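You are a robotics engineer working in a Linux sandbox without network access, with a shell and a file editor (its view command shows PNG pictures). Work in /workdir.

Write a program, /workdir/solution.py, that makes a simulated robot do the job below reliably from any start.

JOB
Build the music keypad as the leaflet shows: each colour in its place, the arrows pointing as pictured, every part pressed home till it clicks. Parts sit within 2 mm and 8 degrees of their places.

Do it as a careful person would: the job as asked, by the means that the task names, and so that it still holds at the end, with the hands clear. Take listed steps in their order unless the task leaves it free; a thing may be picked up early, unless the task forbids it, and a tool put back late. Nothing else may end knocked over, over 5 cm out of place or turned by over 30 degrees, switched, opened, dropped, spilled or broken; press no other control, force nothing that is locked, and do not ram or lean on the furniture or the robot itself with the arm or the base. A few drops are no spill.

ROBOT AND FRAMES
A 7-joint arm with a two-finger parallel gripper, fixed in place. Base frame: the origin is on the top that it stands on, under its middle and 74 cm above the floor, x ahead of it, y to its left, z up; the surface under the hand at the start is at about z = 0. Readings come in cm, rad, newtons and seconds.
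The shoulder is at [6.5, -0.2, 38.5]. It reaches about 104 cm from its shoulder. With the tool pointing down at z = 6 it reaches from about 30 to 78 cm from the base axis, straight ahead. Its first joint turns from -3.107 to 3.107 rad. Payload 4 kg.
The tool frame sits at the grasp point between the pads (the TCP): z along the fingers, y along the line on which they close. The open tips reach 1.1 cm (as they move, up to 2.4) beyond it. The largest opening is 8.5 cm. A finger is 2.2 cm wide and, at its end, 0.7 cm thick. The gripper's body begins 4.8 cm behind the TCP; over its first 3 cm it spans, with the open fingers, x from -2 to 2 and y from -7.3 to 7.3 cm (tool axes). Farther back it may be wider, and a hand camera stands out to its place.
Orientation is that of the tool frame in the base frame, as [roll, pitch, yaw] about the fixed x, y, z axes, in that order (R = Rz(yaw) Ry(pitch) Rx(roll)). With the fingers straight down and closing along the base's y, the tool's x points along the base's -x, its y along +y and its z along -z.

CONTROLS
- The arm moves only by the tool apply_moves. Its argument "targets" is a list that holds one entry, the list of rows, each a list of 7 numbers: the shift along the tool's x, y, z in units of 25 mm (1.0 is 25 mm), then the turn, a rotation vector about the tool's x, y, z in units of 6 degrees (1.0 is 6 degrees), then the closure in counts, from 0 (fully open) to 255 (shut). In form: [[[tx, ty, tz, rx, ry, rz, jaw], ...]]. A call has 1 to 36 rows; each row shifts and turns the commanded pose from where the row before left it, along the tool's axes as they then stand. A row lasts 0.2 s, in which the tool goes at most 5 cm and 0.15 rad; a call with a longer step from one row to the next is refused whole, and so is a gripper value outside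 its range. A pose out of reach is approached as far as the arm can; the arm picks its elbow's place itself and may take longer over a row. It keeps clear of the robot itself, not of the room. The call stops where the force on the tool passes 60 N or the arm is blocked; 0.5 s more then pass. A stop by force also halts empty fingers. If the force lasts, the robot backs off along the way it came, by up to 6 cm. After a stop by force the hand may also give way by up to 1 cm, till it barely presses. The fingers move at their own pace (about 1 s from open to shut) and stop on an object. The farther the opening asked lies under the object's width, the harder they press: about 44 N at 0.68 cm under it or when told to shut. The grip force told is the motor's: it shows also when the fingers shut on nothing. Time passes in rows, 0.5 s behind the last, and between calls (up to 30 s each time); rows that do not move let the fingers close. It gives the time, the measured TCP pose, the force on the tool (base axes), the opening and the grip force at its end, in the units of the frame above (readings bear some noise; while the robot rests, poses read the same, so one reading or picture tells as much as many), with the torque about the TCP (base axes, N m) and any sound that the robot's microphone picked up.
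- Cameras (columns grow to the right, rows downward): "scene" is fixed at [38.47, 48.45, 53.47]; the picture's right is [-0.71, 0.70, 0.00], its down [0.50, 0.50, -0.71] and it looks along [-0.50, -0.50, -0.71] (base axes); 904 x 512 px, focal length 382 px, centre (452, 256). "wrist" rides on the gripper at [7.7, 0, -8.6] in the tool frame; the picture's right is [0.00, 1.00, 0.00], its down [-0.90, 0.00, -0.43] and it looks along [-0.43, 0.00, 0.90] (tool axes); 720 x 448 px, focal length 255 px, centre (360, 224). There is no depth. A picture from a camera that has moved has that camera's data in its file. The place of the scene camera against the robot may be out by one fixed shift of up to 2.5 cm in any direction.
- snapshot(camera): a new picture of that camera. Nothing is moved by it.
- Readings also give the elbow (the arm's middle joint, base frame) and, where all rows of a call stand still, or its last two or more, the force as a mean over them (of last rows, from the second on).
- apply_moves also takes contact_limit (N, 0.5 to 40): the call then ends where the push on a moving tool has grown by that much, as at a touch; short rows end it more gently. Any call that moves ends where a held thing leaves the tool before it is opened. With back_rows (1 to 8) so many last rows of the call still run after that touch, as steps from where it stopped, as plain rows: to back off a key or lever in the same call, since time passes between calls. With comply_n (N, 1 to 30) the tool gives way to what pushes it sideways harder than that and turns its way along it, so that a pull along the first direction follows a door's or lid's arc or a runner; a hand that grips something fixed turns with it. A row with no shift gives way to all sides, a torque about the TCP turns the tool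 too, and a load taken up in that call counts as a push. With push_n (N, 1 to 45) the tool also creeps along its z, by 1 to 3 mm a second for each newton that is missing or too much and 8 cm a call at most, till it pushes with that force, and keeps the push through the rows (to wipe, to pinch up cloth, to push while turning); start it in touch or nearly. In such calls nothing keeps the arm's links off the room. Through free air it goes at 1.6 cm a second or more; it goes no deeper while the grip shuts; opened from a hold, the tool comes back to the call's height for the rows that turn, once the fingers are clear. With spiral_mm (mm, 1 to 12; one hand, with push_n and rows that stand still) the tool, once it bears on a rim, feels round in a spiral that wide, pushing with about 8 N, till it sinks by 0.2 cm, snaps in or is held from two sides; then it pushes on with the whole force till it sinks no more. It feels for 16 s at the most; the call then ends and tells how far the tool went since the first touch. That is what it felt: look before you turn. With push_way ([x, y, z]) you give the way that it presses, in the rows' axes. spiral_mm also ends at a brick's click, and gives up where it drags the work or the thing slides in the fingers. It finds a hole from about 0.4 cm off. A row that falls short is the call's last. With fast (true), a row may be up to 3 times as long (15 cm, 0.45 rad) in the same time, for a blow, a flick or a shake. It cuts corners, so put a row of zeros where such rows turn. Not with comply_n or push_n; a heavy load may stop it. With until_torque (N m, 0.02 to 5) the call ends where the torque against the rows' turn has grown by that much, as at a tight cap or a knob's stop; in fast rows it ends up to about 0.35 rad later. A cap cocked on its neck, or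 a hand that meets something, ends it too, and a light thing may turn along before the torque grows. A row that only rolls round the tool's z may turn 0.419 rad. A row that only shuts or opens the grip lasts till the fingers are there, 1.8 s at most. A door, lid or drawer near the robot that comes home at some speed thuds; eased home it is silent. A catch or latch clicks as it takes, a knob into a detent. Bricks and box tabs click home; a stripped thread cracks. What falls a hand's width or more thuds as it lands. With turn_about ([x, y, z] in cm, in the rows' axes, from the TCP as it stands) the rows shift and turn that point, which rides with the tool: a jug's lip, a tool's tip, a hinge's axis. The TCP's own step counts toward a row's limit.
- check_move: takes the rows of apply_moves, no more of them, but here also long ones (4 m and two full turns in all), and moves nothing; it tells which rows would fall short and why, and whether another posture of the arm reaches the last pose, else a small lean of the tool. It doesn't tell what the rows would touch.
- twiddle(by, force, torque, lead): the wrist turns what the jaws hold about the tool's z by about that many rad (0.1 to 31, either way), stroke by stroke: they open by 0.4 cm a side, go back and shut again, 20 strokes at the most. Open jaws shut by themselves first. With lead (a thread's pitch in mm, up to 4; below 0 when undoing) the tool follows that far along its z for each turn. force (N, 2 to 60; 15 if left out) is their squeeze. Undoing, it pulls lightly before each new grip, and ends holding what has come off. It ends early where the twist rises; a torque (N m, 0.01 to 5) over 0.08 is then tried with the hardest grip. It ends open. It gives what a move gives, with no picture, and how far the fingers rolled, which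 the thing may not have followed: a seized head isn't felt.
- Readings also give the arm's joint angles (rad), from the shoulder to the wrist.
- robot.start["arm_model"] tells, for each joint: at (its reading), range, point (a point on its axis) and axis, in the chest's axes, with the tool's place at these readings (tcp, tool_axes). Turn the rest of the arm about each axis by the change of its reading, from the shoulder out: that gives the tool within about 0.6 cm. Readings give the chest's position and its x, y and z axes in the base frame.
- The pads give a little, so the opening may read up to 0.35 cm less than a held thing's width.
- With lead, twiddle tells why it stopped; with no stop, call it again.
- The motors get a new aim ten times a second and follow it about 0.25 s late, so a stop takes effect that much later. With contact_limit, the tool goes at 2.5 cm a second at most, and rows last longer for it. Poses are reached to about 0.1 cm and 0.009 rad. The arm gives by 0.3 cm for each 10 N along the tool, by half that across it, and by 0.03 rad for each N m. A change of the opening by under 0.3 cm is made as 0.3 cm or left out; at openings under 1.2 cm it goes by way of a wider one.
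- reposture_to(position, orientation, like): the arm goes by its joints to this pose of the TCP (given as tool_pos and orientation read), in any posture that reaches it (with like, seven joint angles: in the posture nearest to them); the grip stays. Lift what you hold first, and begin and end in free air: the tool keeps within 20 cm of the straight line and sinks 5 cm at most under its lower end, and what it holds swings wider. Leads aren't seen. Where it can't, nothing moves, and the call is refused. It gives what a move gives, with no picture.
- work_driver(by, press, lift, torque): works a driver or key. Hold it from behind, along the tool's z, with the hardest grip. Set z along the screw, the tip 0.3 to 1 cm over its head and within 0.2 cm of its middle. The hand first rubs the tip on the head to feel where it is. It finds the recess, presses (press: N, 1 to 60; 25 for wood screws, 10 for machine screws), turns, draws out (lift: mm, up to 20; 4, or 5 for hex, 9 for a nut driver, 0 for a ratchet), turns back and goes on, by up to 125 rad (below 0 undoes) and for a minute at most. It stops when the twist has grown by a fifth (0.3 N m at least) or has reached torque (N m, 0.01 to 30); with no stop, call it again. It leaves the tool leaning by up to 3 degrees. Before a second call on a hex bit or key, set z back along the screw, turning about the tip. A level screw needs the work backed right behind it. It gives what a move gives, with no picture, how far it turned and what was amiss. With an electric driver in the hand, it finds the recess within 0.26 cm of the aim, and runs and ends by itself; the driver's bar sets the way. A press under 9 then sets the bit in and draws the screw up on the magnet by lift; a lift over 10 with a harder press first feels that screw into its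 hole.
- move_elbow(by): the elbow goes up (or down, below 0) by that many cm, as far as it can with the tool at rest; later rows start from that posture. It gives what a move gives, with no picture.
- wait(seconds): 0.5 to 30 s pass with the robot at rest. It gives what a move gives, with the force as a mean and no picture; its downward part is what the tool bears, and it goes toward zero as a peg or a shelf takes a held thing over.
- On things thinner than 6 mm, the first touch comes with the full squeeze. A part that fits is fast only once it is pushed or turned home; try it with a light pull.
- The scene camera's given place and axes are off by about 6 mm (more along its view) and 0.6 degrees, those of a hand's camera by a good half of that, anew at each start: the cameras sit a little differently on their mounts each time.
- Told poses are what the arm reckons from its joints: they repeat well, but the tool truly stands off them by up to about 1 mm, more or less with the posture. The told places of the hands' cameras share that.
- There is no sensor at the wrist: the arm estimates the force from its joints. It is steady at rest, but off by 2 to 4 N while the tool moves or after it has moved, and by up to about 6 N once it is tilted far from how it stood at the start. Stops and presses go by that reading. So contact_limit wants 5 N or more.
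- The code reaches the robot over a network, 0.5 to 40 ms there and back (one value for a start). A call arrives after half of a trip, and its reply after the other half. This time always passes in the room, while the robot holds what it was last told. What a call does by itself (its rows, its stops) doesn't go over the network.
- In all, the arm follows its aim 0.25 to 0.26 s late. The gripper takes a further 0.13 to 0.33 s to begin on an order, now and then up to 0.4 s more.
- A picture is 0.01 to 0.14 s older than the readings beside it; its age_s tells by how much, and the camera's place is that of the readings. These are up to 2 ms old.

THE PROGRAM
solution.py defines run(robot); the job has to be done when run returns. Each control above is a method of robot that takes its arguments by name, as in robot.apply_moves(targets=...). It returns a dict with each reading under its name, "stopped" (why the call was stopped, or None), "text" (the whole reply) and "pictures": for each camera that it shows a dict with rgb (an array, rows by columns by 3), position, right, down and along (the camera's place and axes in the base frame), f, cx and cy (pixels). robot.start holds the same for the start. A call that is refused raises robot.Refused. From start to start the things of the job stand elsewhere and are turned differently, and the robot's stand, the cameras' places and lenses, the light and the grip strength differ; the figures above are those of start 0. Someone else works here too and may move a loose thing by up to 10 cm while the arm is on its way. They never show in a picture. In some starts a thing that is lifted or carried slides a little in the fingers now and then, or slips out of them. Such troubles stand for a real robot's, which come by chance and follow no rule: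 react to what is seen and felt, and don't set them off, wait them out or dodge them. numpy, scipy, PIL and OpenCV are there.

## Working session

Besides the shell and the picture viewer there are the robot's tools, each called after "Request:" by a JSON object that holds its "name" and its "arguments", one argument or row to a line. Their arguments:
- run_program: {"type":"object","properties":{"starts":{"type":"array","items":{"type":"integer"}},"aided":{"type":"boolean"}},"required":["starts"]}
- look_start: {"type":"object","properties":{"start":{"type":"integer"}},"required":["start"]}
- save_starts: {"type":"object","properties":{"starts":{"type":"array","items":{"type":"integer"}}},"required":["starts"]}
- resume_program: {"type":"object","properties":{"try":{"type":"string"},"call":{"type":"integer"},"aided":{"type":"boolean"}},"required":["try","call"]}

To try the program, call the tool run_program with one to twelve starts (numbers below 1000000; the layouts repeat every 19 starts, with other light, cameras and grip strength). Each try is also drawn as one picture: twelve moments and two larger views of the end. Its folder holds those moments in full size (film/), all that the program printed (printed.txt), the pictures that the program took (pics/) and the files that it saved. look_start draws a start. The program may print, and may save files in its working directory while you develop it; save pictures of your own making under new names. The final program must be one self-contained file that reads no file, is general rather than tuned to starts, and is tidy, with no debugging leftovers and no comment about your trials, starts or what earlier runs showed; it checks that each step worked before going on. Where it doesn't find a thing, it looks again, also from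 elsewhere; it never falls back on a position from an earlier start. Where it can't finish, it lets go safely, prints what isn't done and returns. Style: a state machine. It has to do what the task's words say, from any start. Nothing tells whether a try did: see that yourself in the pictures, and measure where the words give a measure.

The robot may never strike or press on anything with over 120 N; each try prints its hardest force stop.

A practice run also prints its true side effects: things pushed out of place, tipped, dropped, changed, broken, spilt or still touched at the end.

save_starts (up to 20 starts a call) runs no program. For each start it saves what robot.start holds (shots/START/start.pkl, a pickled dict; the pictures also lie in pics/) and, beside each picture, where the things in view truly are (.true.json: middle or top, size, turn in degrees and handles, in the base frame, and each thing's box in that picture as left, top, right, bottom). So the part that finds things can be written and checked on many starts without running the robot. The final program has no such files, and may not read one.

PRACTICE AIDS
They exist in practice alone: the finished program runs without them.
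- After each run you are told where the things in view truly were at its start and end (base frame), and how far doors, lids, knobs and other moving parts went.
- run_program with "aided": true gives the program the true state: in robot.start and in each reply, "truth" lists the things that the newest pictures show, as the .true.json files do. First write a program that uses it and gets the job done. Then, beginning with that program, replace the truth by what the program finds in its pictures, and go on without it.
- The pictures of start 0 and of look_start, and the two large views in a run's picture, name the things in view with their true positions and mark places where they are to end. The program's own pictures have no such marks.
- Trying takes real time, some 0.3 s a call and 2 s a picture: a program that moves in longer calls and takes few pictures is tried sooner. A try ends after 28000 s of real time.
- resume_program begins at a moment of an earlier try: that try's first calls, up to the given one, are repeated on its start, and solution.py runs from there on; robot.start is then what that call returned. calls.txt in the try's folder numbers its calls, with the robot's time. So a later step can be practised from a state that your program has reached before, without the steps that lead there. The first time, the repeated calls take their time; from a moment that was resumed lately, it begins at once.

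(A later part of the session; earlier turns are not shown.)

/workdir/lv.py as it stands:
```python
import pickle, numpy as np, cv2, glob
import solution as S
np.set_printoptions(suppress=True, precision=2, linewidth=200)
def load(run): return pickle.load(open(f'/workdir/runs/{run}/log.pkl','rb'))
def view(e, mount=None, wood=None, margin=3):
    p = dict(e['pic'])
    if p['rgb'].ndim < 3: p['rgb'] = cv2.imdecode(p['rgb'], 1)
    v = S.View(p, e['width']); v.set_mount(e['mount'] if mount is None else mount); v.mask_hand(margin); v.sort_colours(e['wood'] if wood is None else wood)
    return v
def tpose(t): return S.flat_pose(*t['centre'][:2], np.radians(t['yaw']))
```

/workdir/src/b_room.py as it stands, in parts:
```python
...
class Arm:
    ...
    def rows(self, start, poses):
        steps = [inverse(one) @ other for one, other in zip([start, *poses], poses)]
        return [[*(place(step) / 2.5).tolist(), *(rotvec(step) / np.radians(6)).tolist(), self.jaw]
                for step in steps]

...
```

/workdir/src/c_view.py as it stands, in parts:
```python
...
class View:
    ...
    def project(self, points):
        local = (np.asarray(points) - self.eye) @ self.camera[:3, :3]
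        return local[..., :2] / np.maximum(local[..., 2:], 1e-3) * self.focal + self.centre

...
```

Request:
{"name": "run_program", "arguments": {
  "starts": [158,161,162,163,164,169,170,174,177,181],
  "aided": true
}}

```text
start 158: the program ran to its end; ended at 1083 s after 636 calls; force stops 0; side effects: none; picture: runs/038_start158/film.png
truly, at the start (base frame, cm): keypad case middle [34.0, -22.0, 1.4], turned -75.0 degrees; blue key switch middle [19.2, -38.4, 0.9], turned 54.0 degrees; teal key cap middle [3.5, -26.7, 0.5], turned 17.0 degrees; red key switch middle [23.0, -37.2, 0.9], turned -85.0 degrees; white key cap middle [20.5, -23.1, 0.5], turned -48.0 degrees; yellow key switch middle [14.6, -29.6, 0.9], turned 13.0 degrees; pink key cap middle [8.6, -49.7, 0.5], turned -144.0 degrees; green key switch middle [6.8, -36.1, 0.9], turned -142.0 degrees; orange key cap middle [19.9, -47.1, 0.5], turned -164.0 degrees; volume knob middle [31.5, -43.0, 0.8], turned 16.0 degrees; keypad leaflet middle [50.6, -26.9, 13.3], turned -89.0 degrees; switch holder middle [18.8, -14.0, 0.4], turned -89.0 degrees
truly, at the end (base frame, cm): keypad case middle [33.2, -21.8, 1.4], turned -76.0 degrees; teal key cap middle [32.2, -17.8, 2.9], turned -76.0 degrees; white key cap middle [32.7, -19.6, 2.9], turned -75.0 degrees; pink key cap middle [33.2, -21.5, 2.9], turned -165.0 degrees; orange key cap middle [33.6, -23.3, 2.9], turned -75.0 degrees; volume knob middle [34.3, -26.0, 2.5], turned 66.0 degrees; switch holder middle [18.8, -14.0, 0.4], turned -89.0 degrees; keypad leaflet middle [50.6, -26.9, 13.3], turned -89.0 degrees
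insert: the red switch slipped out
insert: the green switch slipped out
carry: the teal cap slipped out
insert: the teal cap slipped out
insert: the orange cap slipped out
insert: the knob slipped out
The keypad is built.
{'green switch set down': 2, 'teal cap set down': 5, 'orange cap set down': 2, 'knob set down': 2} calls 636 pics 163 t 1082.8 cpu 116 maxf 31 MB 432

start 161: the program ran to its end; ended at 2142 s after 1232 calls; force stops 0; side effects: none; picture: runs/038_start161/film.png
truly, at the start (base frame, cm): keypad case middle [47.9, 38.9, 1.4], turned -68.0 degrees; blue key switch middle [51.9, 27.6, 0.9], turned -100.0 degrees; teal key cap middle [57.1, 18.2, 0.5], turned -178.0 degrees; red key switch middle [53.1, 17.0, 0.9], turned 117.0 degrees; white key cap middle [58.7, 45.7, 0.5], turned -105.0 degrees; yellow key switch middle [59.8, 32.8, 0.9], turned -78.0 degrees; pink key cap middle [61.4, 21.0, 0.5], turned 178.0 degrees; green key switch middle [48.4, 24.3, 0.9], turned -106.0 degrees; orange key cap middle [43.0, 27.2, 0.5], turned -110.0 degrees; volume knob middle [68.2, 17.9, 0.8], turned 43.0 degrees; switch holder middle [35.0, 27.3, 0.4], turned 5.0 degrees
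truly, at the end (base frame, cm): keypad case middle [47.5, 42.4, 1.4], turned -74.0 degrees; teal key cap middle [46.3, 46.3, 2.9], turned -74.0 degrees; white key cap middle [46.9, 44.5, 2.9], turned -74.0 degrees; pink key cap middle [47.4, 42.7, 2.9], turned -73.0 degrees; orange key cap middle [47.9, 40.9, 2.9], turned -74.0 degrees; volume knob middle [48.7, 38.2, 2.5], turned -150.0 degrees; switch holder middle [35.0, 27.3, 0.4], turned 5.0 degrees; keypad leaflet middle [55.7, 60.5, 13.3], turned 9.0 degrees
insert: the red switch slipped out
carry: the red switch slipped out
insert: the yellow switch slid in the fingers
insert: the yellow switch does not go in
set_down: the yellow switch slipped out
insert: the yellow switch does not go in
insert: the yellow switch does not go in
insert: the green switch slipped out
grasp: the fingers met something
grasp: the fingers met something
grasp: the fingers met something
grasp: the fingers met something
insert: the green switch does not go in
insert: the green switch does not go in
press: the green switch did not click
insert: the teal cap slipped out
insert: the pink cap slid in the fingers
set_down: the pink cap slipped out
insert: the orange cap slipped out
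set_down: the orange cap slipped out
carry: the orange cap slipped out
insert: the orange cap slid in the fingers
insert: the knob slipped out
The keypad is built.
{'blue switch>insert': 1, 'red switch set down': 3, 'yellow switch>insert': 4, 'yellow switch set down': 5, 'green switch set down': 6, 'green switch>insert': 2, 'teal cap set down': 1, 'pink cap set down': 2, 'orange cap set down': 5, 'knob set down': 3} calls 1232 pics 320 t 2142.4 cpu 282 maxf 53 MB 485

start 162: the program ran to its end; ended at 1591 s after 895 calls; force stops 0; side effects: none; picture: runs/038_start162/film.png
truly, at the start (base frame, cm): keypad case middle [44.7, 32.0, 1.4], turned -168.0 degrees; blue key switch middle [32.9, 21.3, 0.9], turned 151.0 degrees; teal key cap middle [41.9, 1.2, 0.5], turned 28.0 degrees; red key switch middle [37.1, 7.2, 0.9], turned 87.0 degrees; white key cap middle [47.1, 7.8, 0.5], turned -11.0 degrees; yellow key switch middle [57.9, 18.7, 0.9], turned 174.0 degrees; pink key cap middle [54.4, 28.0, 0.5], turned 39.0 degrees; green key switch middle [40.0, 16.6, 0.9], turned -166.0 degrees; orange key cap middle [24.6, 32.6, 0.5], turned 27.0 degrees; volume knob middle [63.6, 17.5, 0.8], turned -113.0 degrees; keypad leaflet middle [42.2, 50.0, 13.3], turned -8.0 degrees; switch holder middle [22.1, 22.3, 0.4], turned -4.0 degrees
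truly, at the end (base frame, cm): keypad case middle [22.2, 29.2, 1.9], turned 50.0 degrees; teal key cap middle [19.6, 26.2, 3.7], turned 50.0 degrees; white key cap middle [20.8, 27.6, 3.5], turned 49.0 degrees; pink key cap middle [22.0, 29.1, 3.4], turned -130.0 degrees; orange key cap middle [23.3, 30.5, 3.2], turned 48.0 degrees; volume knob middle [25.0, 32.6, 2.6], turned -149.0 degrees; switch holder middle [21.5, 22.4, 0.4], turned -9.0 degrees; keypad leaflet middle [41.4, 51.6, 13.3], turned -7.0 degrees
insert: the red switch slipped out
press: the yellow switch did not click
insert: the green switch slipped out
insert: the teal cap slipped out
insert: the orange cap slipped out
insert: the knob slipped out
insert: the knob slid in the fingers
insert: the knob slid in the fingers
insert: the knob does not go in
insert: the knob does not go in
insert: the knob slid in the fingers
insert: the knob slid in the fingers
insert: the knob does not go in
insert: the knob does not go in
set_down: the knob is still not ready to be fitted
insert: the knob does not go in
set_down: the knob is still not ready to be fitted
insert: the knob slid in the fingers
set_down: the knob is still not ready to be fitted
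The keypad is built.
{'yellow switch set down': 1, 'green switch set down': 1, 'teal cap set down': 2, 'white cap set down': 1, 'knob set down': 8, 'knob>insert': 9} calls 895 pics 237 t 1590.7 cpu 135 maxf 49 MB 578

start 163: the program ran to its end; ended at 778 s after 495 calls; force stops 0; side effects: none; picture: runs/038_start163/film.png
truly, at the start (base frame, cm): keypad case middle [23.2, 32.9, 1.4], turned 98.0 degrees; blue key switch middle [34.9, 13.9, 0.9], turned 48.0 degrees; teal key cap middle [30.2, 29.0, 0.5], turned -140.0 degrees; red key switch middle [30.4, 14.0, 0.9], turned 61.0 degrees; white key cap middle [34.5, 33.9, 0.5], turned 49.0 degrees; yellow key switch middle [23.4, 12.1, 0.9], turned -83.0 degrees; pink key cap middle [47.2, 15.6, 0.5], turned -177.0 degrees; green key switch middle [35.5, 19.8, 0.9], turned 13.0 degrees; orange key cap middle [53.9, 26.8, 0.5], turned -111.0 degrees; volume knob middle [38.3, 25.9, 0.8], turned -62.0 degrees; keypad leaflet middle [30.9, 54.1, 13.3], turned 6.0 degrees; switch holder middle [11.3, 25.4, 0.4], turned 0.0 degrees
truly, at the end (base frame, cm): keypad case middle [23.2, 33.0, 1.4], turned 98.0 degrees; teal key cap middle [23.7, 29.0, 2.9], turned 97.0 degrees; white key cap middle [23.5, 30.8, 2.9], turned 97.0 degrees; pink key cap middle [23.2, 32.7, 2.9], turned -83.0 degrees; orange key cap middle [23.0, 34.6, 2.9], turned 97.0 degrees; volume knob middle [22.6, 37.4, 2.5], turned 63.0 degrees; switch holder middle [11.3, 25.4, 0.4], turned 0.0 degrees; keypad leaflet middle [30.9, 54.1, 13.3], turned 6.0 degrees
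insert: the red switch slipped out
insert: the green switch slipped out
insert: the teal cap slipped out
insert: the orange cap slipped out
insert: the knob slipped out
The keypad is built.
{'red switch set down': 1, 'green switch set down': 2, 'orange cap set down': 1, 'knob set down': 2} calls 495 pics 124 t 777.5 cpu 85 maxf 26 MB 375

start 164: the program ran to its end; ended at 1620 s after 954 calls; force stops 0; side effects: none; picture: runs/038_start164/film.png
truly, at the start (base frame, cm): keypad case middle [33.8, 24.9, 1.4], turned 57.0 degrees; blue key switch middle [29.5, 12.7, 0.9], turned 179.0 degrees; teal key cap middle [52.4, 7.3, 0.5], turned 128.0 degrees; red key switch middle [19.7, -3.6, 0.9], turned 67.0 degrees; white key cap middle [44.6, -3.2, 0.5], turned 71.0 degrees; yellow key switch middle [27.5, 6.6, 0.9], turned -82.0 degrees; pink key cap middle [51.4, 23.0, 0.5], turned 108.0 degrees; green key switch middle [25.7, 12.5, 0.9], turned 133.0 degrees; orange key cap middle [46.4, 6.3, 0.5], turned -2.0 degrees; volume knob middle [33.8, 9.8, 0.8], turned -150.0 degrees
truly, at the end (base frame, cm): keypad case middle [33.8, 25.0, 1.4], turned 57.0 degrees; teal key cap middle [31.6, 21.5, 2.9], turned 58.0 degrees; white key cap middle [32.6, 23.1, 2.9], turned 57.0 degrees; pink key cap middle [33.6, 24.7, 2.9], turned 147.0 degrees; orange key cap middle [34.7, 26.3, 2.9], turned 57.0 degrees; volume knob middle [36.2, 28.7, 2.5], turned 126.0 degrees; keypad leaflet middle [34.4, 43.9, 13.3], turned -5.0 degrees; switch holder middle [13.9, 14.4, 0.4], turned -6.0 degrees
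carry: the blue switch slipped out
insert: the red switch slipped out
set_down: the red switch slipped out
press: the yellow switch did not click
set_down: the yellow switch slipped out
insert: the green switch slipped out
insert: the teal cap slipped out
carry: the teal cap slipped out
insert: the orange cap slipped out
carry: the knob slipped out
insert: the knob slipped out
The keypad is built.
{'blue switch set down': 2, 'red switch set down': 4, 'yellow switch set down': 2, 'green switch set down': 5, 'teal cap set down': 4, 'orange cap set down': 1, 'knob set down': 4} calls 954 pics 248 t 1620.3 cpu 231 maxf 49 MB 463

start 169: the program ran to its end; ended at 1652 s after 979 calls; force stops 0; side effects: none; picture: runs/038_start169/film.png
truly, at the start (base frame, cm): keypad case middle [56.5, 45.5, 1.4], turned 120.0 degrees; blue key switch middle [30.5, 47.0, 0.9], turned 9.0 degrees; teal key cap middle [41.0, 32.5, 0.5], turned -173.0 degrees; red key switch middle [49.1, 36.4, 0.9], turned 145.0 degrees; white key cap middle [60.4, 14.1, 0.5], turned 166.0 degrees; yellow key switch middle [48.5, 30.7, 0.9], turned -93.0 degrees; pink key cap middle [72.7, 24.4, 0.5], turned -166.0 degrees; green key switch middle [59.1, 20.6, 0.9], turned 37.0 degrees; orange key cap middle [44.7, 42.1, 0.5], turned -37.0 degrees; volume knob middle [58.4, 30.7, 0.8], turned 124.0 degrees; switch holder middle [31.7, 32.0, 0.4], turned 2.0 degrees; keypad leaflet middle [49.2, 64.4, 13.3], turned 4.0 degrees
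truly, at the end (base frame, cm): keypad case middle [52.7, 20.6, 1.4], turned -116.0 degrees; teal key cap middle [54.5, 24.3, 2.9], turned -116.0 degrees; white key cap middle [53.7, 22.6, 2.9], turned -115.0 degrees; pink key cap middle [52.8, 20.9, 2.9], turned 64.0 degrees; orange key cap middle [52.0, 19.2, 2.9], turned -116.0 degrees; volume knob middle [50.8, 16.7, 2.5], turned 57.0 degrees; switch holder middle [31.7, 32.0, 0.4], turned 2.0 degrees
insert: the red switch slipped out
insert: the green switch slipped out
insert: the teal cap slipped out
insert: the orange cap slipped out
insert: the knob slipped out
grasp: the fingers met something
grasp: the knob is no longer where it was
grasp: the knob is no longer where it was
grasp: the fingers met something
grasp: the knob is no longer where it was
grasp: the fingers met something
grasp: the knob is no longer where it was
grasp: the fingers met something
grasp: the knob is no longer where it was
grasp: the fingers met something
grasp: the knob is no longer where it was
grasp: the knob was not gripped well
grasp: the knob is no longer where it was
grasp: the fingers met something
grasp: the knob is no longer where it was
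grasp: the knob is no longer where it was
grasp: the fingers met something
grasp: the fingers met something
grasp: the fingers met something
The keypad is built.
{'red switch set down': 3, 'green switch set down': 2, 'teal cap set down': 1, 'orange cap set down': 2, 'knob set down': 2} calls 979 pics 316 t 1651.8 cpu 183 maxf 31 MB 533

start 170: the program ran to its end; ended at 1780 s after 886 calls; force stops 0; side effects: none; picture: runs/038_start170/film.png
truly, at the start (base frame, cm): keypad case middle [32.8, 31.6, 1.4], turned 12.0 degrees; blue key switch middle [17.8, 26.2, 0.9], turned 164.0 degrees; teal key cap middle [18.1, 22.7, 0.5], turned 90.0 degrees; red key switch middle [32.9, 23.4, 0.9], turned -94.0 degrees; white key cap middle [31.3, 10.3, 0.5], turned -161.0 degrees; yellow key switch middle [16.2, 13.1, 0.9], turned 22.0 degrees; pink key cap middle [56.8, 30.1, 0.5], turned -134.0 degrees; green key switch middle [30.2, 5.2, 0.9], turned -17.0 degrees; orange key cap middle [23.2, 31.8, 0.5], turned -52.0 degrees; volume knob middle [31.1, 16.5, 0.8], turned -14.0 degrees; keypad leaflet middle [26.9, 52.6, 13.3], turned -4.0 degrees
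truly, at the end (base frame, cm): keypad case middle [32.3, 32.1, 1.4], turned 12.0 degrees; blue key switch middle [28.2, 31.3, 1.8], turned 102.0 degrees; teal key cap middle [18.1, 22.7, 0.5], turned 90.0 degrees; red key switch middle [30.1, 31.7, 1.8], turned 12.0 degrees; white key cap middle [31.3, 10.3, 0.5], turned -161.0 degrees; yellow key switch middle [32.0, 32.1, 1.8], turned 12.0 degrees; pink key cap middle [56.8, 30.1, 0.5], turned -134.0 degrees; green key switch middle [47.1, 23.5, 0.9], turned 120.0 degrees; orange key cap middle [23.2, 31.8, 0.5], turned -52.0 degrees; volume knob middle [31.1, 16.5, 0.8], turned -14.0 degrees; keypad leaflet middle [26.9, 52.6, 13.3], turned -4.0 degrees; switch holder middle [8.7, 22.3, 0.4], turned 6.0 degrees
insert: the red switch slipped out
insert: the green switch slipped out
seek: the green switch is not in sight
grasp: the green switch was not gripped well
seek: the green switch is not in sight
set_down: the green switch is still not ready to be fitted
set_down: the green switch is still not ready to be fitted
set_down: the green switch is still not ready to be fitted
set_down: the green switch is still not ready to be fitted
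set_down: the green switch is still not ready to be fitted
set_down: the green switch is still not ready to be fitted
seek: the green switch is not in sight
set_down: the green switch is still not ready to be fitted
set_down: the green switch is still not ready to be fitted
Not fitted: green switch, teal cap, white cap, pink cap, orange cap, knob
{'red switch set down': 3, 'yellow switch set down': 1, 'green switch set down': 8} calls 886 pics 277 t 1780.1 cpu 398 maxf 31 MB 536

start 174: the program ran to its end; ended at 1978 s after 1202 calls; force stops 0; side effects: none; picture: runs/038_start174/film.png
truly, at the start (base frame, cm): keypad case middle [26.6, 29.5, 1.4], turned -117.0 degrees; blue key switch middle [3.0, 24.2, 0.9], turned -142.0 degrees; teal key cap middle [37.1, 5.2, 0.5], turned 96.0 degrees; red key switch middle [30.9, 19.1, 0.9], turned 39.0 degrees; white key cap middle [23.6, 16.9, 0.5], turned 118.0 degrees; yellow key switch middle [29.5, 9.3, 0.9], turned 58.0 degrees; pink key cap middle [58.7, 10.0, 0.5], turned -36.0 degrees; green key switch middle [22.3, 9.0, 0.9], turned 79.0 degrees; orange key cap middle [33.2, -3.8, 0.5], turned 172.0 degrees; volume knob middle [31.1, 14.0, 0.8], turned 57.0 degrees
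truly, at the end (base frame, cm): keypad case middle [26.4, 29.7, 1.4], turned -118.0 degrees; blue key switch middle [28.3, 33.4, 1.8], turned 152.0 degrees; teal key cap middle [28.3, 33.4, 2.9], turned -116.0 degrees; white key cap middle [27.5, 31.7, 2.9], turned -117.0 degrees; pink key cap middle [26.6, 30.0, 2.9], turned -27.0 degrees; orange key cap middle [25.7, 28.3, 2.9], turned -123.0 degrees; volume knob middle [41.1, 28.8, 1.1], turned -40.0 degrees; keypad leaflet middle [33.1, 47.7, 13.3], turned -6.0 degrees; switch holder middle [12.2, 17.5, 0.4], turned -6.0 degrees
insert: the red switch slipped out
press: the yellow switch did not click
set_down: the yellow switch slipped out
insert: the green switch slipped out
insert: the teal cap slipped out
insert: the orange cap slipped out
insert: the knob slipped out
grasp: the knob is no longer where it was
grasp: the knob is no longer where it was
set_down: the knob is still not ready to be fitted
set_down: the knob is still not ready to be fitted
set_down: the knob is still not ready to be fitted
set_down: the knob is still not ready to be fitted
set_down: the knob is still not ready to be fitted
set_down: the knob is still not ready to be fitted
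set_down: the knob is still not ready to be fitted
set_down: the knob is still not ready to be fitted
set_down: the knob is still not ready to be fitted
set_down: the knob is still not ready to be fitted
set_down: the knob is still not ready to be fitted
set_down: the knob is still not ready to be fitted
set_down: the knob is still not ready to be fitted
set_down: the knob is still not ready to be fitted
set_down: the knob is still not ready to be fitted
set_down: the knob is still not ready to be fitted
set_down: the knob is still not ready to be fitted
set_down: the knob is still not ready to be fitted
set_down: the knob is still not ready to be fitted
set_down: the knob is still not ready to be fitted
set_down: the knob is still not ready to be fitted
set_down: the knob is still not ready to be fitted
Not fitted: knob
{'blue switch set down': 1, 'yellow switch set down': 3, 'green switch set down': 4, 'knob set down': 8} calls 1202 pics 315 t 1978.3 cpu 225 maxf 53 MB 478

start 177: the program ran to its end; ended at 1056 s after 635 calls; force stops 0; side effects: none; picture: runs/038_start177/film.png
truly, at the start (base frame, cm): keypad case middle [34.0, -22.0, 1.4], turned -75.0 degrees; blue key switch middle [19.2, -38.4, 0.9], turned 54.0 degrees; teal key cap middle [3.5, -26.7, 0.5], turned 17.0 degrees; red key switch middle [23.0, -37.2, 0.9], turned -85.0 degrees; white key cap middle [20.5, -23.1, 0.5], turned -48.0 degrees; yellow key switch middle [14.6, -29.6, 0.9], turned 13.0 degrees; pink key cap middle [8.6, -49.7, 0.5], turned -144.0 degrees; green key switch middle [6.8, -36.1, 0.9], turned -142.0 degrees; orange key cap middle [19.9, -47.1, 0.5], turned -164.0 degrees; volume knob middle [31.5, -43.0, 0.8], turned 16.0 degrees
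truly, at the end (base frame, cm): keypad case middle [34.9, -22.5, 1.4], turned -77.0 degrees; teal key cap middle [34.0, -18.5, 2.9], turned -77.0 degrees; white key cap middle [34.4, -20.3, 2.9], turned -77.0 degrees; pink key cap middle [34.8, -22.2, 2.9], turned -167.0 degrees; orange key cap middle [35.3, -24.0, 2.9], turned -77.0 degrees; volume knob middle [35.9, -26.7, 2.5], turned 37.0 degrees; switch holder middle [18.8, -14.0, 0.4], turned -89.0 degrees; keypad leaflet middle [50.6, -26.9, 13.3], turned -89.0 degrees
insert: the red switch slipped out
insert: the green switch slipped out
insert: the teal cap slipped out
grasp: the orange cap was not gripped well
insert: the orange cap slipped out
insert: the knob slipped out
The keypad is built.
{'red switch set down': 1, 'green switch set down': 3, 'teal cap set down': 3, 'orange cap set down': 2, 'knob set down': 2} calls 635 pics 166 t 1055.6 cpu 125 maxf 24 MB 477

start 181: the program ran to its end; ended at 1346 s after 821 calls; force stops 0; side effects: none; picture: runs/038_start181/film.png
truly, at the start (base frame, cm): keypad case middle [44.7, 32.0, 1.4], turned -168.0 degrees; blue key switch middle [32.9, 21.3, 0.9], turned 151.0 degrees; teal key cap middle [41.9, 1.2, 0.5], turned 28.0 degrees; red key switch middle [37.1, 7.2, 0.9], turned 87.0 degrees; white key cap middle [47.1, 7.8, 0.5], turned -11.0 degrees; yellow key switch middle [57.9, 18.7, 0.9], turned 174.0 degrees; pink key cap middle [54.4, 28.0, 0.5], turned 39.0 degrees; green key switch middle [40.0, 16.6, 0.9], turned -166.0 degrees; orange key cap middle [24.6, 32.6, 0.5], turned 27.0 degrees; volume knob middle [63.6, 17.5, 0.8], turned -113.0 degrees; keypad leaflet middle [42.2, 50.0, 13.3], turned -8.0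 degrees; switch holder middle [22.1, 22.3, 0.4], turned -4.0 degrees
truly, at the end (base frame, cm): keypad case middle [45.2, 32.2, 1.4], turned -168.0 degrees; teal key cap middle [49.2, 33.0, 2.9], turned -168.0 degrees; white key cap middle [47.3, 32.6, 2.9], turned -168.0 degrees; pink key cap middle [45.4, 32.2, 2.9], turned 12.0 degrees; orange key cap middle [43.6, 31.8, 2.9], turned -168.0 degrees; volume knob middle [40.8, 31.3, 2.5], turned -141.0 degrees; keypad leaflet middle [42.2, 50.0, 13.3], turned -8.0 degrees; switch holder middle [22.1, 22.3, 0.4], turned -4.0 degrees
insert: the red switch slipped out
insert: the green switch slipped out
carry: the teal cap slipped out
insert: the teal cap slipped out
insert: the teal cap slid in the fingers
carry: the orange cap slipped out
insert: the orange cap slipped out
insert: the knob slipped out
The keypad is built.
{'red switch set down': 3, 'yellow switch set down': 3, 'green switch set down': 1, 'teal cap set down': 5, 'white cap set down': 1, 'orange cap set down': 1, 'knob set down': 2} calls 821 pics 222 t 1345.9 cpu 165 maxf 24 MB 387
```

```bash
cd /workdir && grep -n "DROP knob" -A62 runs/038_start162/log.txt | cut -c1-190
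```

```text
286:DROP knob [ 4.11 -1.18  2.81] 86
287-  TROUBLE the knob slipped out [0.78] ([40.6, 32.3, 2.8], 86)
288-recover #467 knob t 711.8
289-seek #467 knob t 711.8
290-  measure [39.97 33.55  0.9 ] 0.52 4 0.67
291-  sure 0.52 [40.38 32.09  1.47] tilt 0.67 [-0.21 -0.21 -0.53] ([40.6, 32.3, 2.8], 86)
292-choose #477 knob t 727.3
293-  pick [ 0.74 46.61  4.38 -0.09  0.01  0.  ] to [ 0.74 46.09  4.62 -0.53 -0.    0.  ] FIT 3.5
294-grasp #477 knob t 727.3
295-  w 2.15 held [0.45 0.   2.93] sure 0.46
296-carry #483 knob t 741.6
297-insert #484 knob t 743.1
298-  lost case [0.21 0.07]
299-find_case #485 knob t 743.1
300-     #486 [44.25, 33.05, 7.57] [-1.6, -1.7, -7.0] 2.11 
301-carry #501 knob t 771.0
302-insert #502 knob t 774.8
303-  inhand True [-0.    0.01  0.  ] 0.51 w 2.15 1.58 true [-0.86  0.06  0.41] 90
304-  TROUBLE the knob slid in the fingers [0.51] ([20.6, 25.8, 5.8], 90)
305-recover #503 knob t 774.8
306-put_aside #503 knob t 774.8
307-set_down #503 knob t 774.8
308-     #506 [47.63, 20.64, 2.77] [-1.8, -0.3, 2.2] 1.58 touch
309-seek #509 knob t 784.6
310-  measure [48.02 20.88  0.65] 0.73 4 89.47
311-  sure 0.73 [49.28 20.51  1.08] tilt 89.47 [ 0.04 -0.02 -0.02] ([48.8, 21.2, 1.1], 86)
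312-choose #517 knob t 797.9
313-  pick [ 0.93 50.68  2.68  1.21 -0.74  0.27] to [ 0.46 33.26  2.65 -0.   -0.   -0.43] MOVE 3.5
314-grasp #517 knob t 797.9
315-  w 2.15 held [-0.14  0.    2.43] sure 0.76
316-set_down #523 knob t 808.2
317-     #527 [47.27, 20.42, 2.7] [0.1, -0.4, -0.1] 2.15 touch
318-seek #530 knob t 822.2
319-  measure [48.31 20.94  1.18] 0.88 4 0.0
320-  sure 0.88 [47.91 20.96 -0.02] tilt 0.0 [ 0.11  0.06 -0.02] ([47.8, 20.9, 0.8], 0)
321-choose #541 knob t 842.7
322-  pick [ 0.46 46.41  2.88  0.06 -0.   -0.  ] to [ 1.05 28.33  4.68 -0.17 -0.    0.  ] FIT 3.5
323-grasp #541 knob t 842.7
324-  w 2.15 held [0.48 0.   2.9 ] sure 0.72
325-carry #547 knob t 853.2
326-insert #548 knob t 855.9
327-  inhand False [ 0.01 -0.02  0.  ] 0.94 w 2.15 2.15 true [0.04 0.02 0.08] 0
328-     #550 [20.12, 24.49, 7.0] [-4.6, -0.7, 22.8] 2.15 
329-     #551 [20.12, 24.46, 6.61] [-1.1, -0.5, 1.4] 2.15 touch
330-     SPIRAL 875.6 [20.37, 24.54, 6.58] [-3.2, 0.3, 6.5] None | joints allow a turn about the tool's z of: [4.363, -4.712] the tool went since the first touch: [0.2, 0.09, -0.01]
331-     #552 [20.37, 24.54, 6.58] [-3.2, 0.3, 6.5] 2.15 
332-     #553 [20.44, 24.54, 6.57] [-3.4, -0.2, 5.4] 2.15 
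333-   case [0.67 0.71] goal [20.21 24.49  4.7 ] -> insert
334-insert #554 knob t 877.3
335-  inhand True [-0.03 -0.01  0.  ] 0.29 w 2.15 2.15 true [ 0.16 -0.    0.54] 2
336-  TROUBLE the knob slid in the fingers [0.29] ([20.7, 24.8, 5.7], 2)
337-recover #555 knob t 877.3
338-put_aside #555 knob t 877.3
339-set_down #555 knob t 877.3
340-     #558 [47.63, 20.66, 2.49] [-0.4, 0.6, 0.7] 2.15 touch
341-seek #561 knob t 887.6
342-  measure [48.03 20.91  0.39] 0.88 4 0.0
343-  sure 0.88 [47.95 20.88 -0.04] tilt 0.0 [ 0.05 -0.02 -0.04] ([47.9, 20.9, 0.8], 0)
344-choose #569 knob t 900.8
345-  pick [ 0.46 46.41  2.87 -0.07 -0.    0.  ] to [ 1.05 28.38  4.67 -0.14 -0.    0.  ] FIT 3.5
346-grasp #569 knob t 900.8
347-  w 2.15 held [0.41 0.   2.86] sure 0.71
348-carry #575 knob t 910.2
```

```bash
cd /workdir && grep -n "DROP knob" -A400 runs/038_start169/log.txt | grep -v "recover\|^[0-9]*-seek\|^[0-9]*-choose\|measure" | cut -c1-170 | (head -24; echo ...; tail -62 | head -44)
```

```text
314:DROP knob [ 3.59 -1.21  2.79] 90
315-  TROUBLE the knob slipped out [0.64] ([55.3, 49.9, 2.8], 90)
319-  sure 0.83 [54.57 49.95  2.84] tilt 90.72 [ 0.06 -0.02  0.03] ([55.3, 49.9, 2.8], 90)
321-  pick [ 0.79 70.35  4.59 -2.1   0.    0.  ] to [ 0.53 46.42  2.87 -0.02 -0.    0.  ] ROUGH 3.55
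322-grasp #555 knob t 914.7
323-     #562 [55.33, 50.14, 7.32] [1.6, -1.3, -6.0] 2.15 
324-  w 2.15 held [0.15 0.73 1.88] sure 0.74
325-set_down #562 knob t 934.5
326-     #564 [45.96, 23.52, 4.69] [-6.3, -3.4, 10.8] 2.15 
327-     #565 [45.95, 23.55, 4.68] [-1.6, -0.9, -1.8] 2.15 touch
330-  sure 0.74 [46.49 23.29  2.9 ] tilt 90.19 [ 0.01 -0.    0.1 ] ([46.1, 24.0, 2.8], 90)
332-  pick [ 0.99 52.85  4.49  1.08 -0.7   0.37] to [ 0.46 33.47  2.64 -0.   -0.   -0.44] MOVE 3.5
333-grasp #579 knob t 963.1
334-     #583 [45.26, 25.47, 5.13] [-0.6, -0.5, 0.8] 3.4 touch
335-  TROUBLE the fingers met something [0.89] ([46.0, 24.0, 2.8], 90)
340-  sure 0.52 [50.22 26.9   2.04] tilt 90.06 [ 5.02  2.98 -0.76] ([46.0, 24.0, 2.8], 90)
342-  pick [ 0.44 67.62  3.79 -0.34  0.17  0.5 ] to [ 0.62 26.9   2.46 -0.47 -0.31 -0.62] MOVE 3.5
343-grasp #598 knob t 998.3
344-  TROUBLE the knob is no longer where it was [0.24] ([46.0, 24.0, 2.8], 90)
348-  sure 0.52 [45.22 23.17  2.12] tilt 91.05 [-0.24 -0.24 -0.7 ] ([46.0, 24.0, 2.8], 90)
350-  pick [ 0.47 38.22  3.99  0.36  0.09 -0.25] to [ 0.32 39.47  3.   -0.   -0.   -0.26] MOVE 3.5
351-grasp #609 knob t 1021.4
352-  TROUBLE the knob is no longer where it was [0.32] ([46.0, 24.0, 2.8], 90)
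356-  sure 0.91 [46.47 23.26  2.8 ] tilt 90.3 [ 0.08 -0.03  0.  ] ([46.0, 24.0, 2.8], 90)
...
[0.95 0.83] [52.75 20.57  0.  ]
538-  share white cap True [0.85 1.   0.97] [ 0.   -0.01  0.01] case [0.95 0.83] [52.75 20.57  0.  ]
539-  share pink cap True [0.9  1.   0.96] [ 0.04 -0.01  0.02] case [0.95 0.83] [52.75 20.57  0.  ]
540-  share orange cap True [0.87 1.   0.93] [ 0.02 -0.02  0.01] case [0.95 0.83] [52.75 20.57  0.  ]
541-  share knob True [0.74 1.  ] [ 0.   -0.01 -0.01] case [0.95 0.83] [52.75 20.57  0.  ]
```

```bash
cd /workdir && cat > /tmp/pc.py <<'EOF'
import sys
from lv import *
out = sys.argv[1]; rows=[]
for spec in sys.argv[2:]:
    run, ns = spec.split(':'); L = load(run); ims=[]
    for n in map(int, ns.split(',')):
        e = min(L, key=lambda e: abs(e['n']-n)); v = view(e)
        t = e['truth'].get(e['part']); c = v.project(np.array(t['centre'],float))
        im = cv2.getRectSubPix(v.rgb,(110,110),tuple(c))
        im = (255*(np.clip(cv2.resize(im[:,:,::-1].copy(),None,fx=2.7,fy=2.7,interpolation=cv2.INTER_CUBIC),0,255)/255)**0.7).astype('uint8')
        cv2.putText(im, f"{e['n']} {e['state']} {t['tilt']}", (3,14), 0, 0.5, (0,255,255), 1); ims.append(im)
    while len(ims)<5: ims.append(ims[0]*0)
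    rows.append(np.hstack(ims))
cv2.imwrite(out, np.vstack(rows))
EOF
python3 /tmp/pc.py v/k.png 038_start162:471,473,475,477,479 038_start169:549,551,553,555,557; grep -n "DROP green" -A150 runs/038_start170/log.txt | grep -v "recover\|^[0-9]*-seek\|^[0-9]*-choose\|^[0-9]*-grasp" | cut -c1-170 | head -90
```

```text
159:DROP green switch [ 1.56 -0.08  1.68] 180
160-  TROUBLE the green switch slipped out [0.85] ([33.8, 32.5, 1.7], 180)
163-  measure [33.96 32.42  0.9 ] 0.39 4 178.56
164-  sure 0.39 [33.87 32.51  2.77] tilt 178.56 [0.08 0.03 0.17] ([33.8, 32.5, 1.7], 180)
166-  pick [ 0.86 42.85  4.29 -0.6  -0.    0.  ] to [ 0.52 47.28  3.33 -0.   -0.    0.  ] ROUGH 2.92
168-  w 1.4 held [-0.03  0.03  1.59] sure 0.82
169-set_down #329 green switch t 571.0
170-     #332 [47.02, 23.61, 3.54] [1.0, -0.5, 1.2] 1.4 touch
172-  measure [47.01 23.58  1.05] 0.52 4 180.0
173-  sure 0.52 [46.96 23.59  1.83] tilt 180.0 [0.06 0.09 0.03] ([46.9, 23.5, 0.9], 180)
175-  pick [ 0.52 47.32  3.2   0.01 -0.    0.  ] to [ 0.52 47.27  3.17 -0.   -0.    0.  ] MOVE 2.86
177-  w 1.55 held [-0.01  0.    1.38] sure 0.51
178-set_down #351 green switch t 624.1
179-     #354 [47.02, 23.55, 3.12] [0.8, 0.3, 2.7] 1.55 touch
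181-  measure [47.01 23.55  0.84] 0 0 False
182-  measure [33.25 32.8   0.9 ] 0.22 4 137.37
183-  TROUBLE the green switch is not in sight [0.22] ([47.0, 23.5, 0.9], 180)
186-  measure [47.01 23.37  0.9 ] 0 0 False
187-  measure [34.08 32.6   0.9 ] 0.28 4 138.39
188-  sure 0.28 [34.05 31.81  2.75] tilt 138.39 [-13.14   8.87   1.18] ([47.0, 23.5, 0.9], 180)
190-  pick [ 0.86 42.68  4.18 -0.6  -0.    0.  ] to [ 0.34 46.93  2.91 -0.01 -0.   -0.  ] ROUGH 3.04
192-  TROUBLE the green switch was not gripped well [0.82] ([47.0, 23.5, 0.9], 180)
195-  measure [47.07 23.38  0.9 ] 0.47 4 180.0
196-  sure 0.47 [47.   23.52  1.84] tilt 180.0 [-0.    0.02  0.04] ([47.0, 23.5, 0.9], 180)
198-  pick [ 0.52 47.32  3.21 -0.02  0.    0.  ] to [ 0.52 47.27  3.17 -0.   -0.    0.  ] MOVE 2.86
200-  w 1.55 held [-0.    0.    1.33] sure 0.72
201-set_down #471 green switch t 860.2
202-     #474 [47.03, 23.49, 3.17] [0.6, -0.4, 2.8] 1.55 touch
204-  measure [47.03 23.5   0.94] 0.48 4 180.0
205-  sure 0.48 [47.01 23.55  1.83] tilt 180.0 [0.01 0.05 0.03] ([47.0, 23.5, 0.9], 180)
207-  pick [ 0.52 47.35  3.2  -0.01  0.    0.  ] to [ 0.52 47.27  3.17 -0.   -0.    0.  ] MOVE 2.86
209-  w 1.55 held [-0.04  0.    1.37] sure 0.69
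210-set_down #493 green switch t 912.1
211-     #496 [47.05, 23.57, 3.19] [-0.5, -1.0, 1.3] 1.55 touch
213-  measure [47.01 23.55  0.92] 0.5 4 180.0
214-  sure 0.5 [46.98 23.54  1.84] tilt 180.0 [-0.02  0.04  0.04] ([47.0, 23.5, 0.9], 180)
216-  pick [ 0.52 47.31  3.21  0.01 -0.    0.  ] to [ 0.52 47.27  3.17 -0.   -0.    0.  ] MOVE 2.86
218-  w 1.55 held [-0.02  0.    1.38] sure 0.69
219-set_down #515 green switch t 963.4
220-     #518 [47.08, 23.56, 3.22] [0.4, 0.6, 1.7] 1.55 touch
222-  measure [47.07 23.56  0.94] 0 0 False
223-  measure [33.47 32.86  0.9 ] 0.21 4 179.4
224-  TROUBLE the green switch is not in sight [0.18] ([47.0, 23.4, 0.9], 180)
227-  measure [47.1  23.33  0.9 ] 0.47 4 180.0
228-  sure 0.47 [46.96 23.49  1.85] tilt 180.0 [-0.04  0.09  0.05] ([47.0, 23.4, 0.9], 180)
230-  pick [ 0.52 47.27  3.22 -0.04  0.    0.  ] to [ 0.52 47.27  3.17 -0.   -0.    0.  ] MOVE 2.86
232-  w 1.55 held [0.01 0.   1.39] sure 0.64
233-set_down #581 green switch t 1098.4
234-     #584 [47.05, 23.56, 3.23] [-0.6, 0.2, 1.0] 1.55 touch
236-  measure [47.06 23.57  0.94] 0.54 4 180.0
237-  sure 0.54 [47.08 23.61  1.82] tilt 180.0 [-0.02  0.11  0.02] ([47.1, 23.5, 0.9], 180)
239-  pick [ 0.52 47.43  3.19  0.01 -0.    0.  ] to [ 0.52 47.27  3.17 -0.   -0.    0.  ] MOVE 2.86
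241-  w 1.55 held [-0.02  0.    1.39] sure 0.56
242-set_down #603 green switch t 1151.9
243-     #606 [47.06, 23.57, 3.21] [0.6, 0.0, 1.7] 1.55 touch
245-  measure [47.04 23.56  0.92] 0.53 4 180.0
246-  sure 0.53 [46.98 23.57  1.83] tilt 180.0 [-0.02 -0.03  0.03] ([47.0, 23.6, 0.9], 180)
248-  pick [ 0.52 47.33  3.2   0.01 -0.    0.  ] to [ 0.52 47.27  3.17 -0.   -0.    0.  ] MOVE 2.86
250-  w 1.55 held [-0.    0.    1.33] sure 0.61
251-set_down #623 green switch t 1197.9
252-     #626 [47.0, 23.6, 3.16] [-1.2, 0.1, 1.8] 1.55 touch
254-  measure [47.   23.59  0.93] 0.53 4 180.0
255-  sure 0.53 [47.   23.61  1.86] tilt 180.0 [-0.    0.01  0.06] ([47.0, 23.6, 0.9], 180)
257-  pick [ 0.52 47.36  3.23  0.02 -0.    0.  ] to [ 0.52 47.27  3.17 -0.   -0.    0.  ] MOVE 2.86
259-  w 1.55 held [-0.01  0.    1.38] sure 0.56
260-set_down #645 green switch t 1251.5
261-     #648 [47.03, 23.58, 3.26] [0.5, 0.7, 1.3] 1.55 touch
262-  TROUBLE the green switch is still not ready to be fitted [0.56] ([47.0, 23.5, 0.9], 180)
265-  measure [47.03 23.57  0.98] 0.43 4 180.0
266-  measure [33.48 32.85  0.9 ] 0.21 4 179.64
267-  sure 0.43 [47.01 23.57  1.85] tilt 180.0 [0.01 0.07 0.05] ([47.0, 23.5, 0.9], 180)
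269-  pick [ 0.52 47.3   2.73  0.   -0.   -0.  ] to [ 0.52 47.27  2.68 -0.   -0.    0.  ] ROUGH 2.9
271-  w 1.55 held [0.03 0.   0.86] sure 0.18
272-set_down #707 green switch t 1371.0
273-     #710 [47.0, 23.58, 2.71] [0.9, 0.0, 1.4] 1.55 touch
274-  TROUBLE the green switch is still not ready to be fitted [0.18] ([47.0, 23.5, 0.9], 180)
277-  measure [47.02 23.59  0.95] 0.52 4 180.0
278-  sure 0.52 [47.01 23.62  1.84] tilt 180.0 [0.01 0.12 0.04] ([47.0, 23.5, 0.9], 180)
280-  pick [ 0.52 47.37  3.21 -0.    0.    0.  ] to [ 0.52 47.27  3.17 -0.   -0.    0.  ] MOVE 2.86
282-  w 1.55 held [-0.01  0.    1.44] sure 0.62
283-set_down #729 green switch t 1423.7
284-     #732 [47.01, 23.58, 3.25] [-0.1, 0.0, 3.5] 1.55 touch
285-  TROUBLE the green switch is still not ready to be fitted [0.62] ([47.0, 23.5, 0.9], 180)
288-  measure [47.   23.57  0.91] 0.51 4 180.0
289-  sure 0.51 [46.99 23.56  1.83] tilt 180.0 [-0.01  0.06  0.03] ([47.0, 23.5, 0.9], 180)
291-  pick [ 0.52 47.33  3.2   0.03 -0.    0.  ] to [ 0.52 47.27  3.17 -0.   -0.    0.  ] MOVE 2.86
293-  w 1.55 held [0.   0.   1.32] sure 0.58
294-set_down #751 green switch t 1476.7
295-     #754 [47.05, 23.48, 3.17] [0.1, 0.7, 2.5] 1.55 touch
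296-  TROUBLE the green switch is still not ready to be fitted [0.58] ([47.0, 23.5, 0.9], 180)
```

View /workdir/v/k.png

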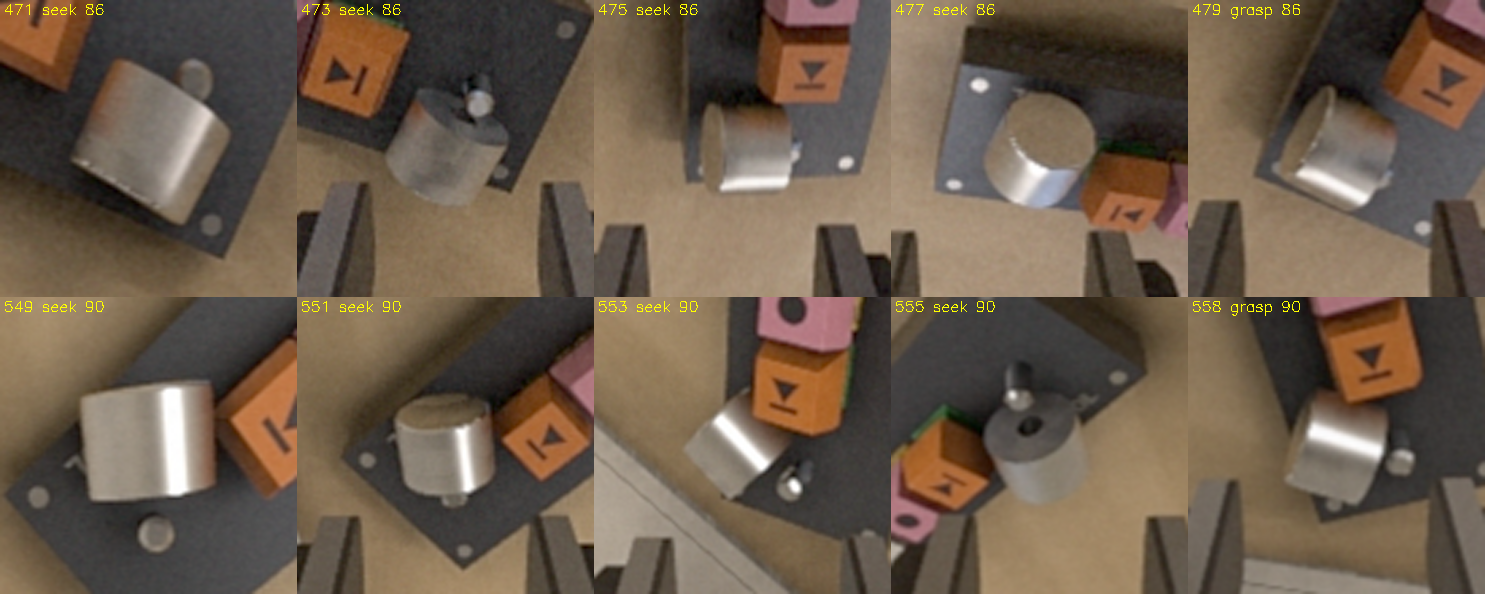

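```bash
cd /workdir && grep -n "DROP knob" -A90 runs/038_start174/log.txt | grep -v "recover\|^[0-9]*-seek\|^[0-9]*-choose\|^[0-9]*-grasp" | cut -c1-170 | head -48
```

```text
315:DROP knob [2.13 8.5  1.05] 86
316-  TROUBLE the knob slipped out [0.57] ([33.0, 23.9, 1.1], 86)
319-  measure [33.54 23.71  0.9 ] 0.78 4 88.5
320-  sure 0.78 [33.32 24.62  1.08] tilt 88.5 [-0.02 -0.01  0.01] ([33.0, 23.9, 1.1], 86)
322-  pick [ 0.72 35.89  3.21  0.42  0.   -0.  ] to [ 0.69 45.43  3.23 -0.   -0.    0.  ] MOVE 3.5
324-  w 2.16 held [0.81 0.   2.13] sure 0.53
325-set_down #595 knob t 1002.5
326-     #598 [41.13, 28.88, 3.21] [1.4, 0.5, 0.2] 2.16 touch
328-  measure [41.14 28.87  1.11] 0.75 4 86.97
329-  sure 0.75 [41.81 29.41  1.04] tilt 86.97 [-0.01  0.01 -0.02] ([41.2, 28.9, 1.1], 86)
331-  pick [ 0.7  29.35  2.79 -0.02 -0.01 -0.52] to [ 0.53 64.05  2.49 -0.37  0.23  0.6 ] MOVE 3.5
333-  TROUBLE the knob is no longer where it was [0.35] ([41.2, 28.9, 1.1], 86)
336-  measure [41.36 28.9   0.9 ] 0.75 4 90.12
337-  sure 0.75 [41.82 29.42  1.09] tilt 90.12 [-0.    0.02 -0.02] ([41.2, 28.9, 1.1], 86)
339-  pick [ 0.69 45.46  3.19 -0.    0.   -0.  ] to [ 0.69 45.43  3.2  -0.   -0.    0.  ] MOVE 3.5
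341-  w 2.19 held [0.78 0.   2.13] sure 0.44
342-set_down #625 knob t 1053.7
343-     #628 [41.07, 28.8, 3.19] [1.6, 0.0, 1.6] 2.16 touch
345-  measure [41.04 28.79  1.06] 0.72 4 88.47
346-  sure 0.72 [41.7  29.35  1.07] tilt 88.47 [-0.02  0.04 -0.01] ([41.1, 28.8, 1.1], 86)
348-  pick [ 0.69 45.28  3.2   0.01 -0.   -0.  ] to [ 0.69 45.43  3.23 -0.   -0.    0.  ] MOVE 3.5
350-  w 2.19 held [0.75 0.   2.16] sure 0.46
351-set_down #645 knob t 1086.2
352-     #648 [41.1, 28.81, 3.23] [0.3, 0.5, 1.3] 2.19 touch
354-  measure [41.07 28.77  1.1 ] 0.73 4 88.43
355-  sure 0.73 [41.77 29.28  1.09] tilt 88.43 [ 0.05 -0.03  0.01] ([41.1, 28.8, 1.1], 86)
357-  pick [ 0.69 45.31  3.22 -0.01  0.   -0.  ] to [ 0.69 45.43  3.23 -0.   -0.    0.  ] MOVE 3.5
359-  w 2.16 held [0.75 0.   2.19] sure 0.41
360-set_down #665 knob t 1118.7
361-     #668 [41.1, 28.9, 3.32] [0.5, 1.7, 1.8] 2.16 touch
363-  measure [41.07 28.87  1.16] 0.71 4 90.55
364-  sure 0.71 [41.72 29.32  1.1 ] tilt 90.55 [ 0.1   0.01 -0.01] ([41.0, 28.8, 1.1], 86)
366-  pick [ 0.69 45.4   3.2   0.01  0.   -0.  ] to [ 0.69 45.43  3.21  0.   -0.    0.  ] MOVE 3.5
368-  TROUBLE the knob is no longer where it was [0.39] ([41.0, 28.8, 1.1], 86)
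371-  measure [40.73 28.28  0.9 ] 0.74 4 87.96
372-  sure 0.74 [41.69 29.31  1.04] tilt 87.96 [ 0.07  0.   -0.03] ([41.0, 28.8, 1.1], 86)
374-  pick [ 0.69 45.54  3.17 -0.01  0.    0.  ] to [ 0.69 45.43  3.23 -0.   -0.    0.  ] MOVE 3.5
376-  w 2.19 held [0.8  0.   2.11] sure 0.46
377-set_down #695 knob t 1171.5
378-     #698 [41.07, 28.88, 3.2] [0.6, -0.1, 2.0] 2.19 touch
380-  measure [41.06 28.88  1.12] 0.78 4 87.68
381-  sure 0.78 [41.72 29.39  1.05] tilt 87.68 [ 0.   -0.01 -0.02] ([41.1, 28.9, 1.1], 86)
383-  pick [ 0.69 45.45  3.19 -0.   -0.   -0.  ] to [ 0.69 45.43  3.24 -0.   -0.    0.  ] MOVE 3.5
385-  w 2.19 held [0.76 0.   2.14] sure 0.48
386-set_down #715 knob t 1204.0
387-     #718 [41.1, 28.85, 3.23] [1.9, 0.6, 2.5] 2.19 touch
389-  measure [41.08 28.82  1.12] 0.76 4 88.32
390-  sure 0.76 [41.77 29.33  1.06] tilt 88.32 [ 0.04  0.04 -0.01] ([41.1, 28.8, 1.1], 86)
```

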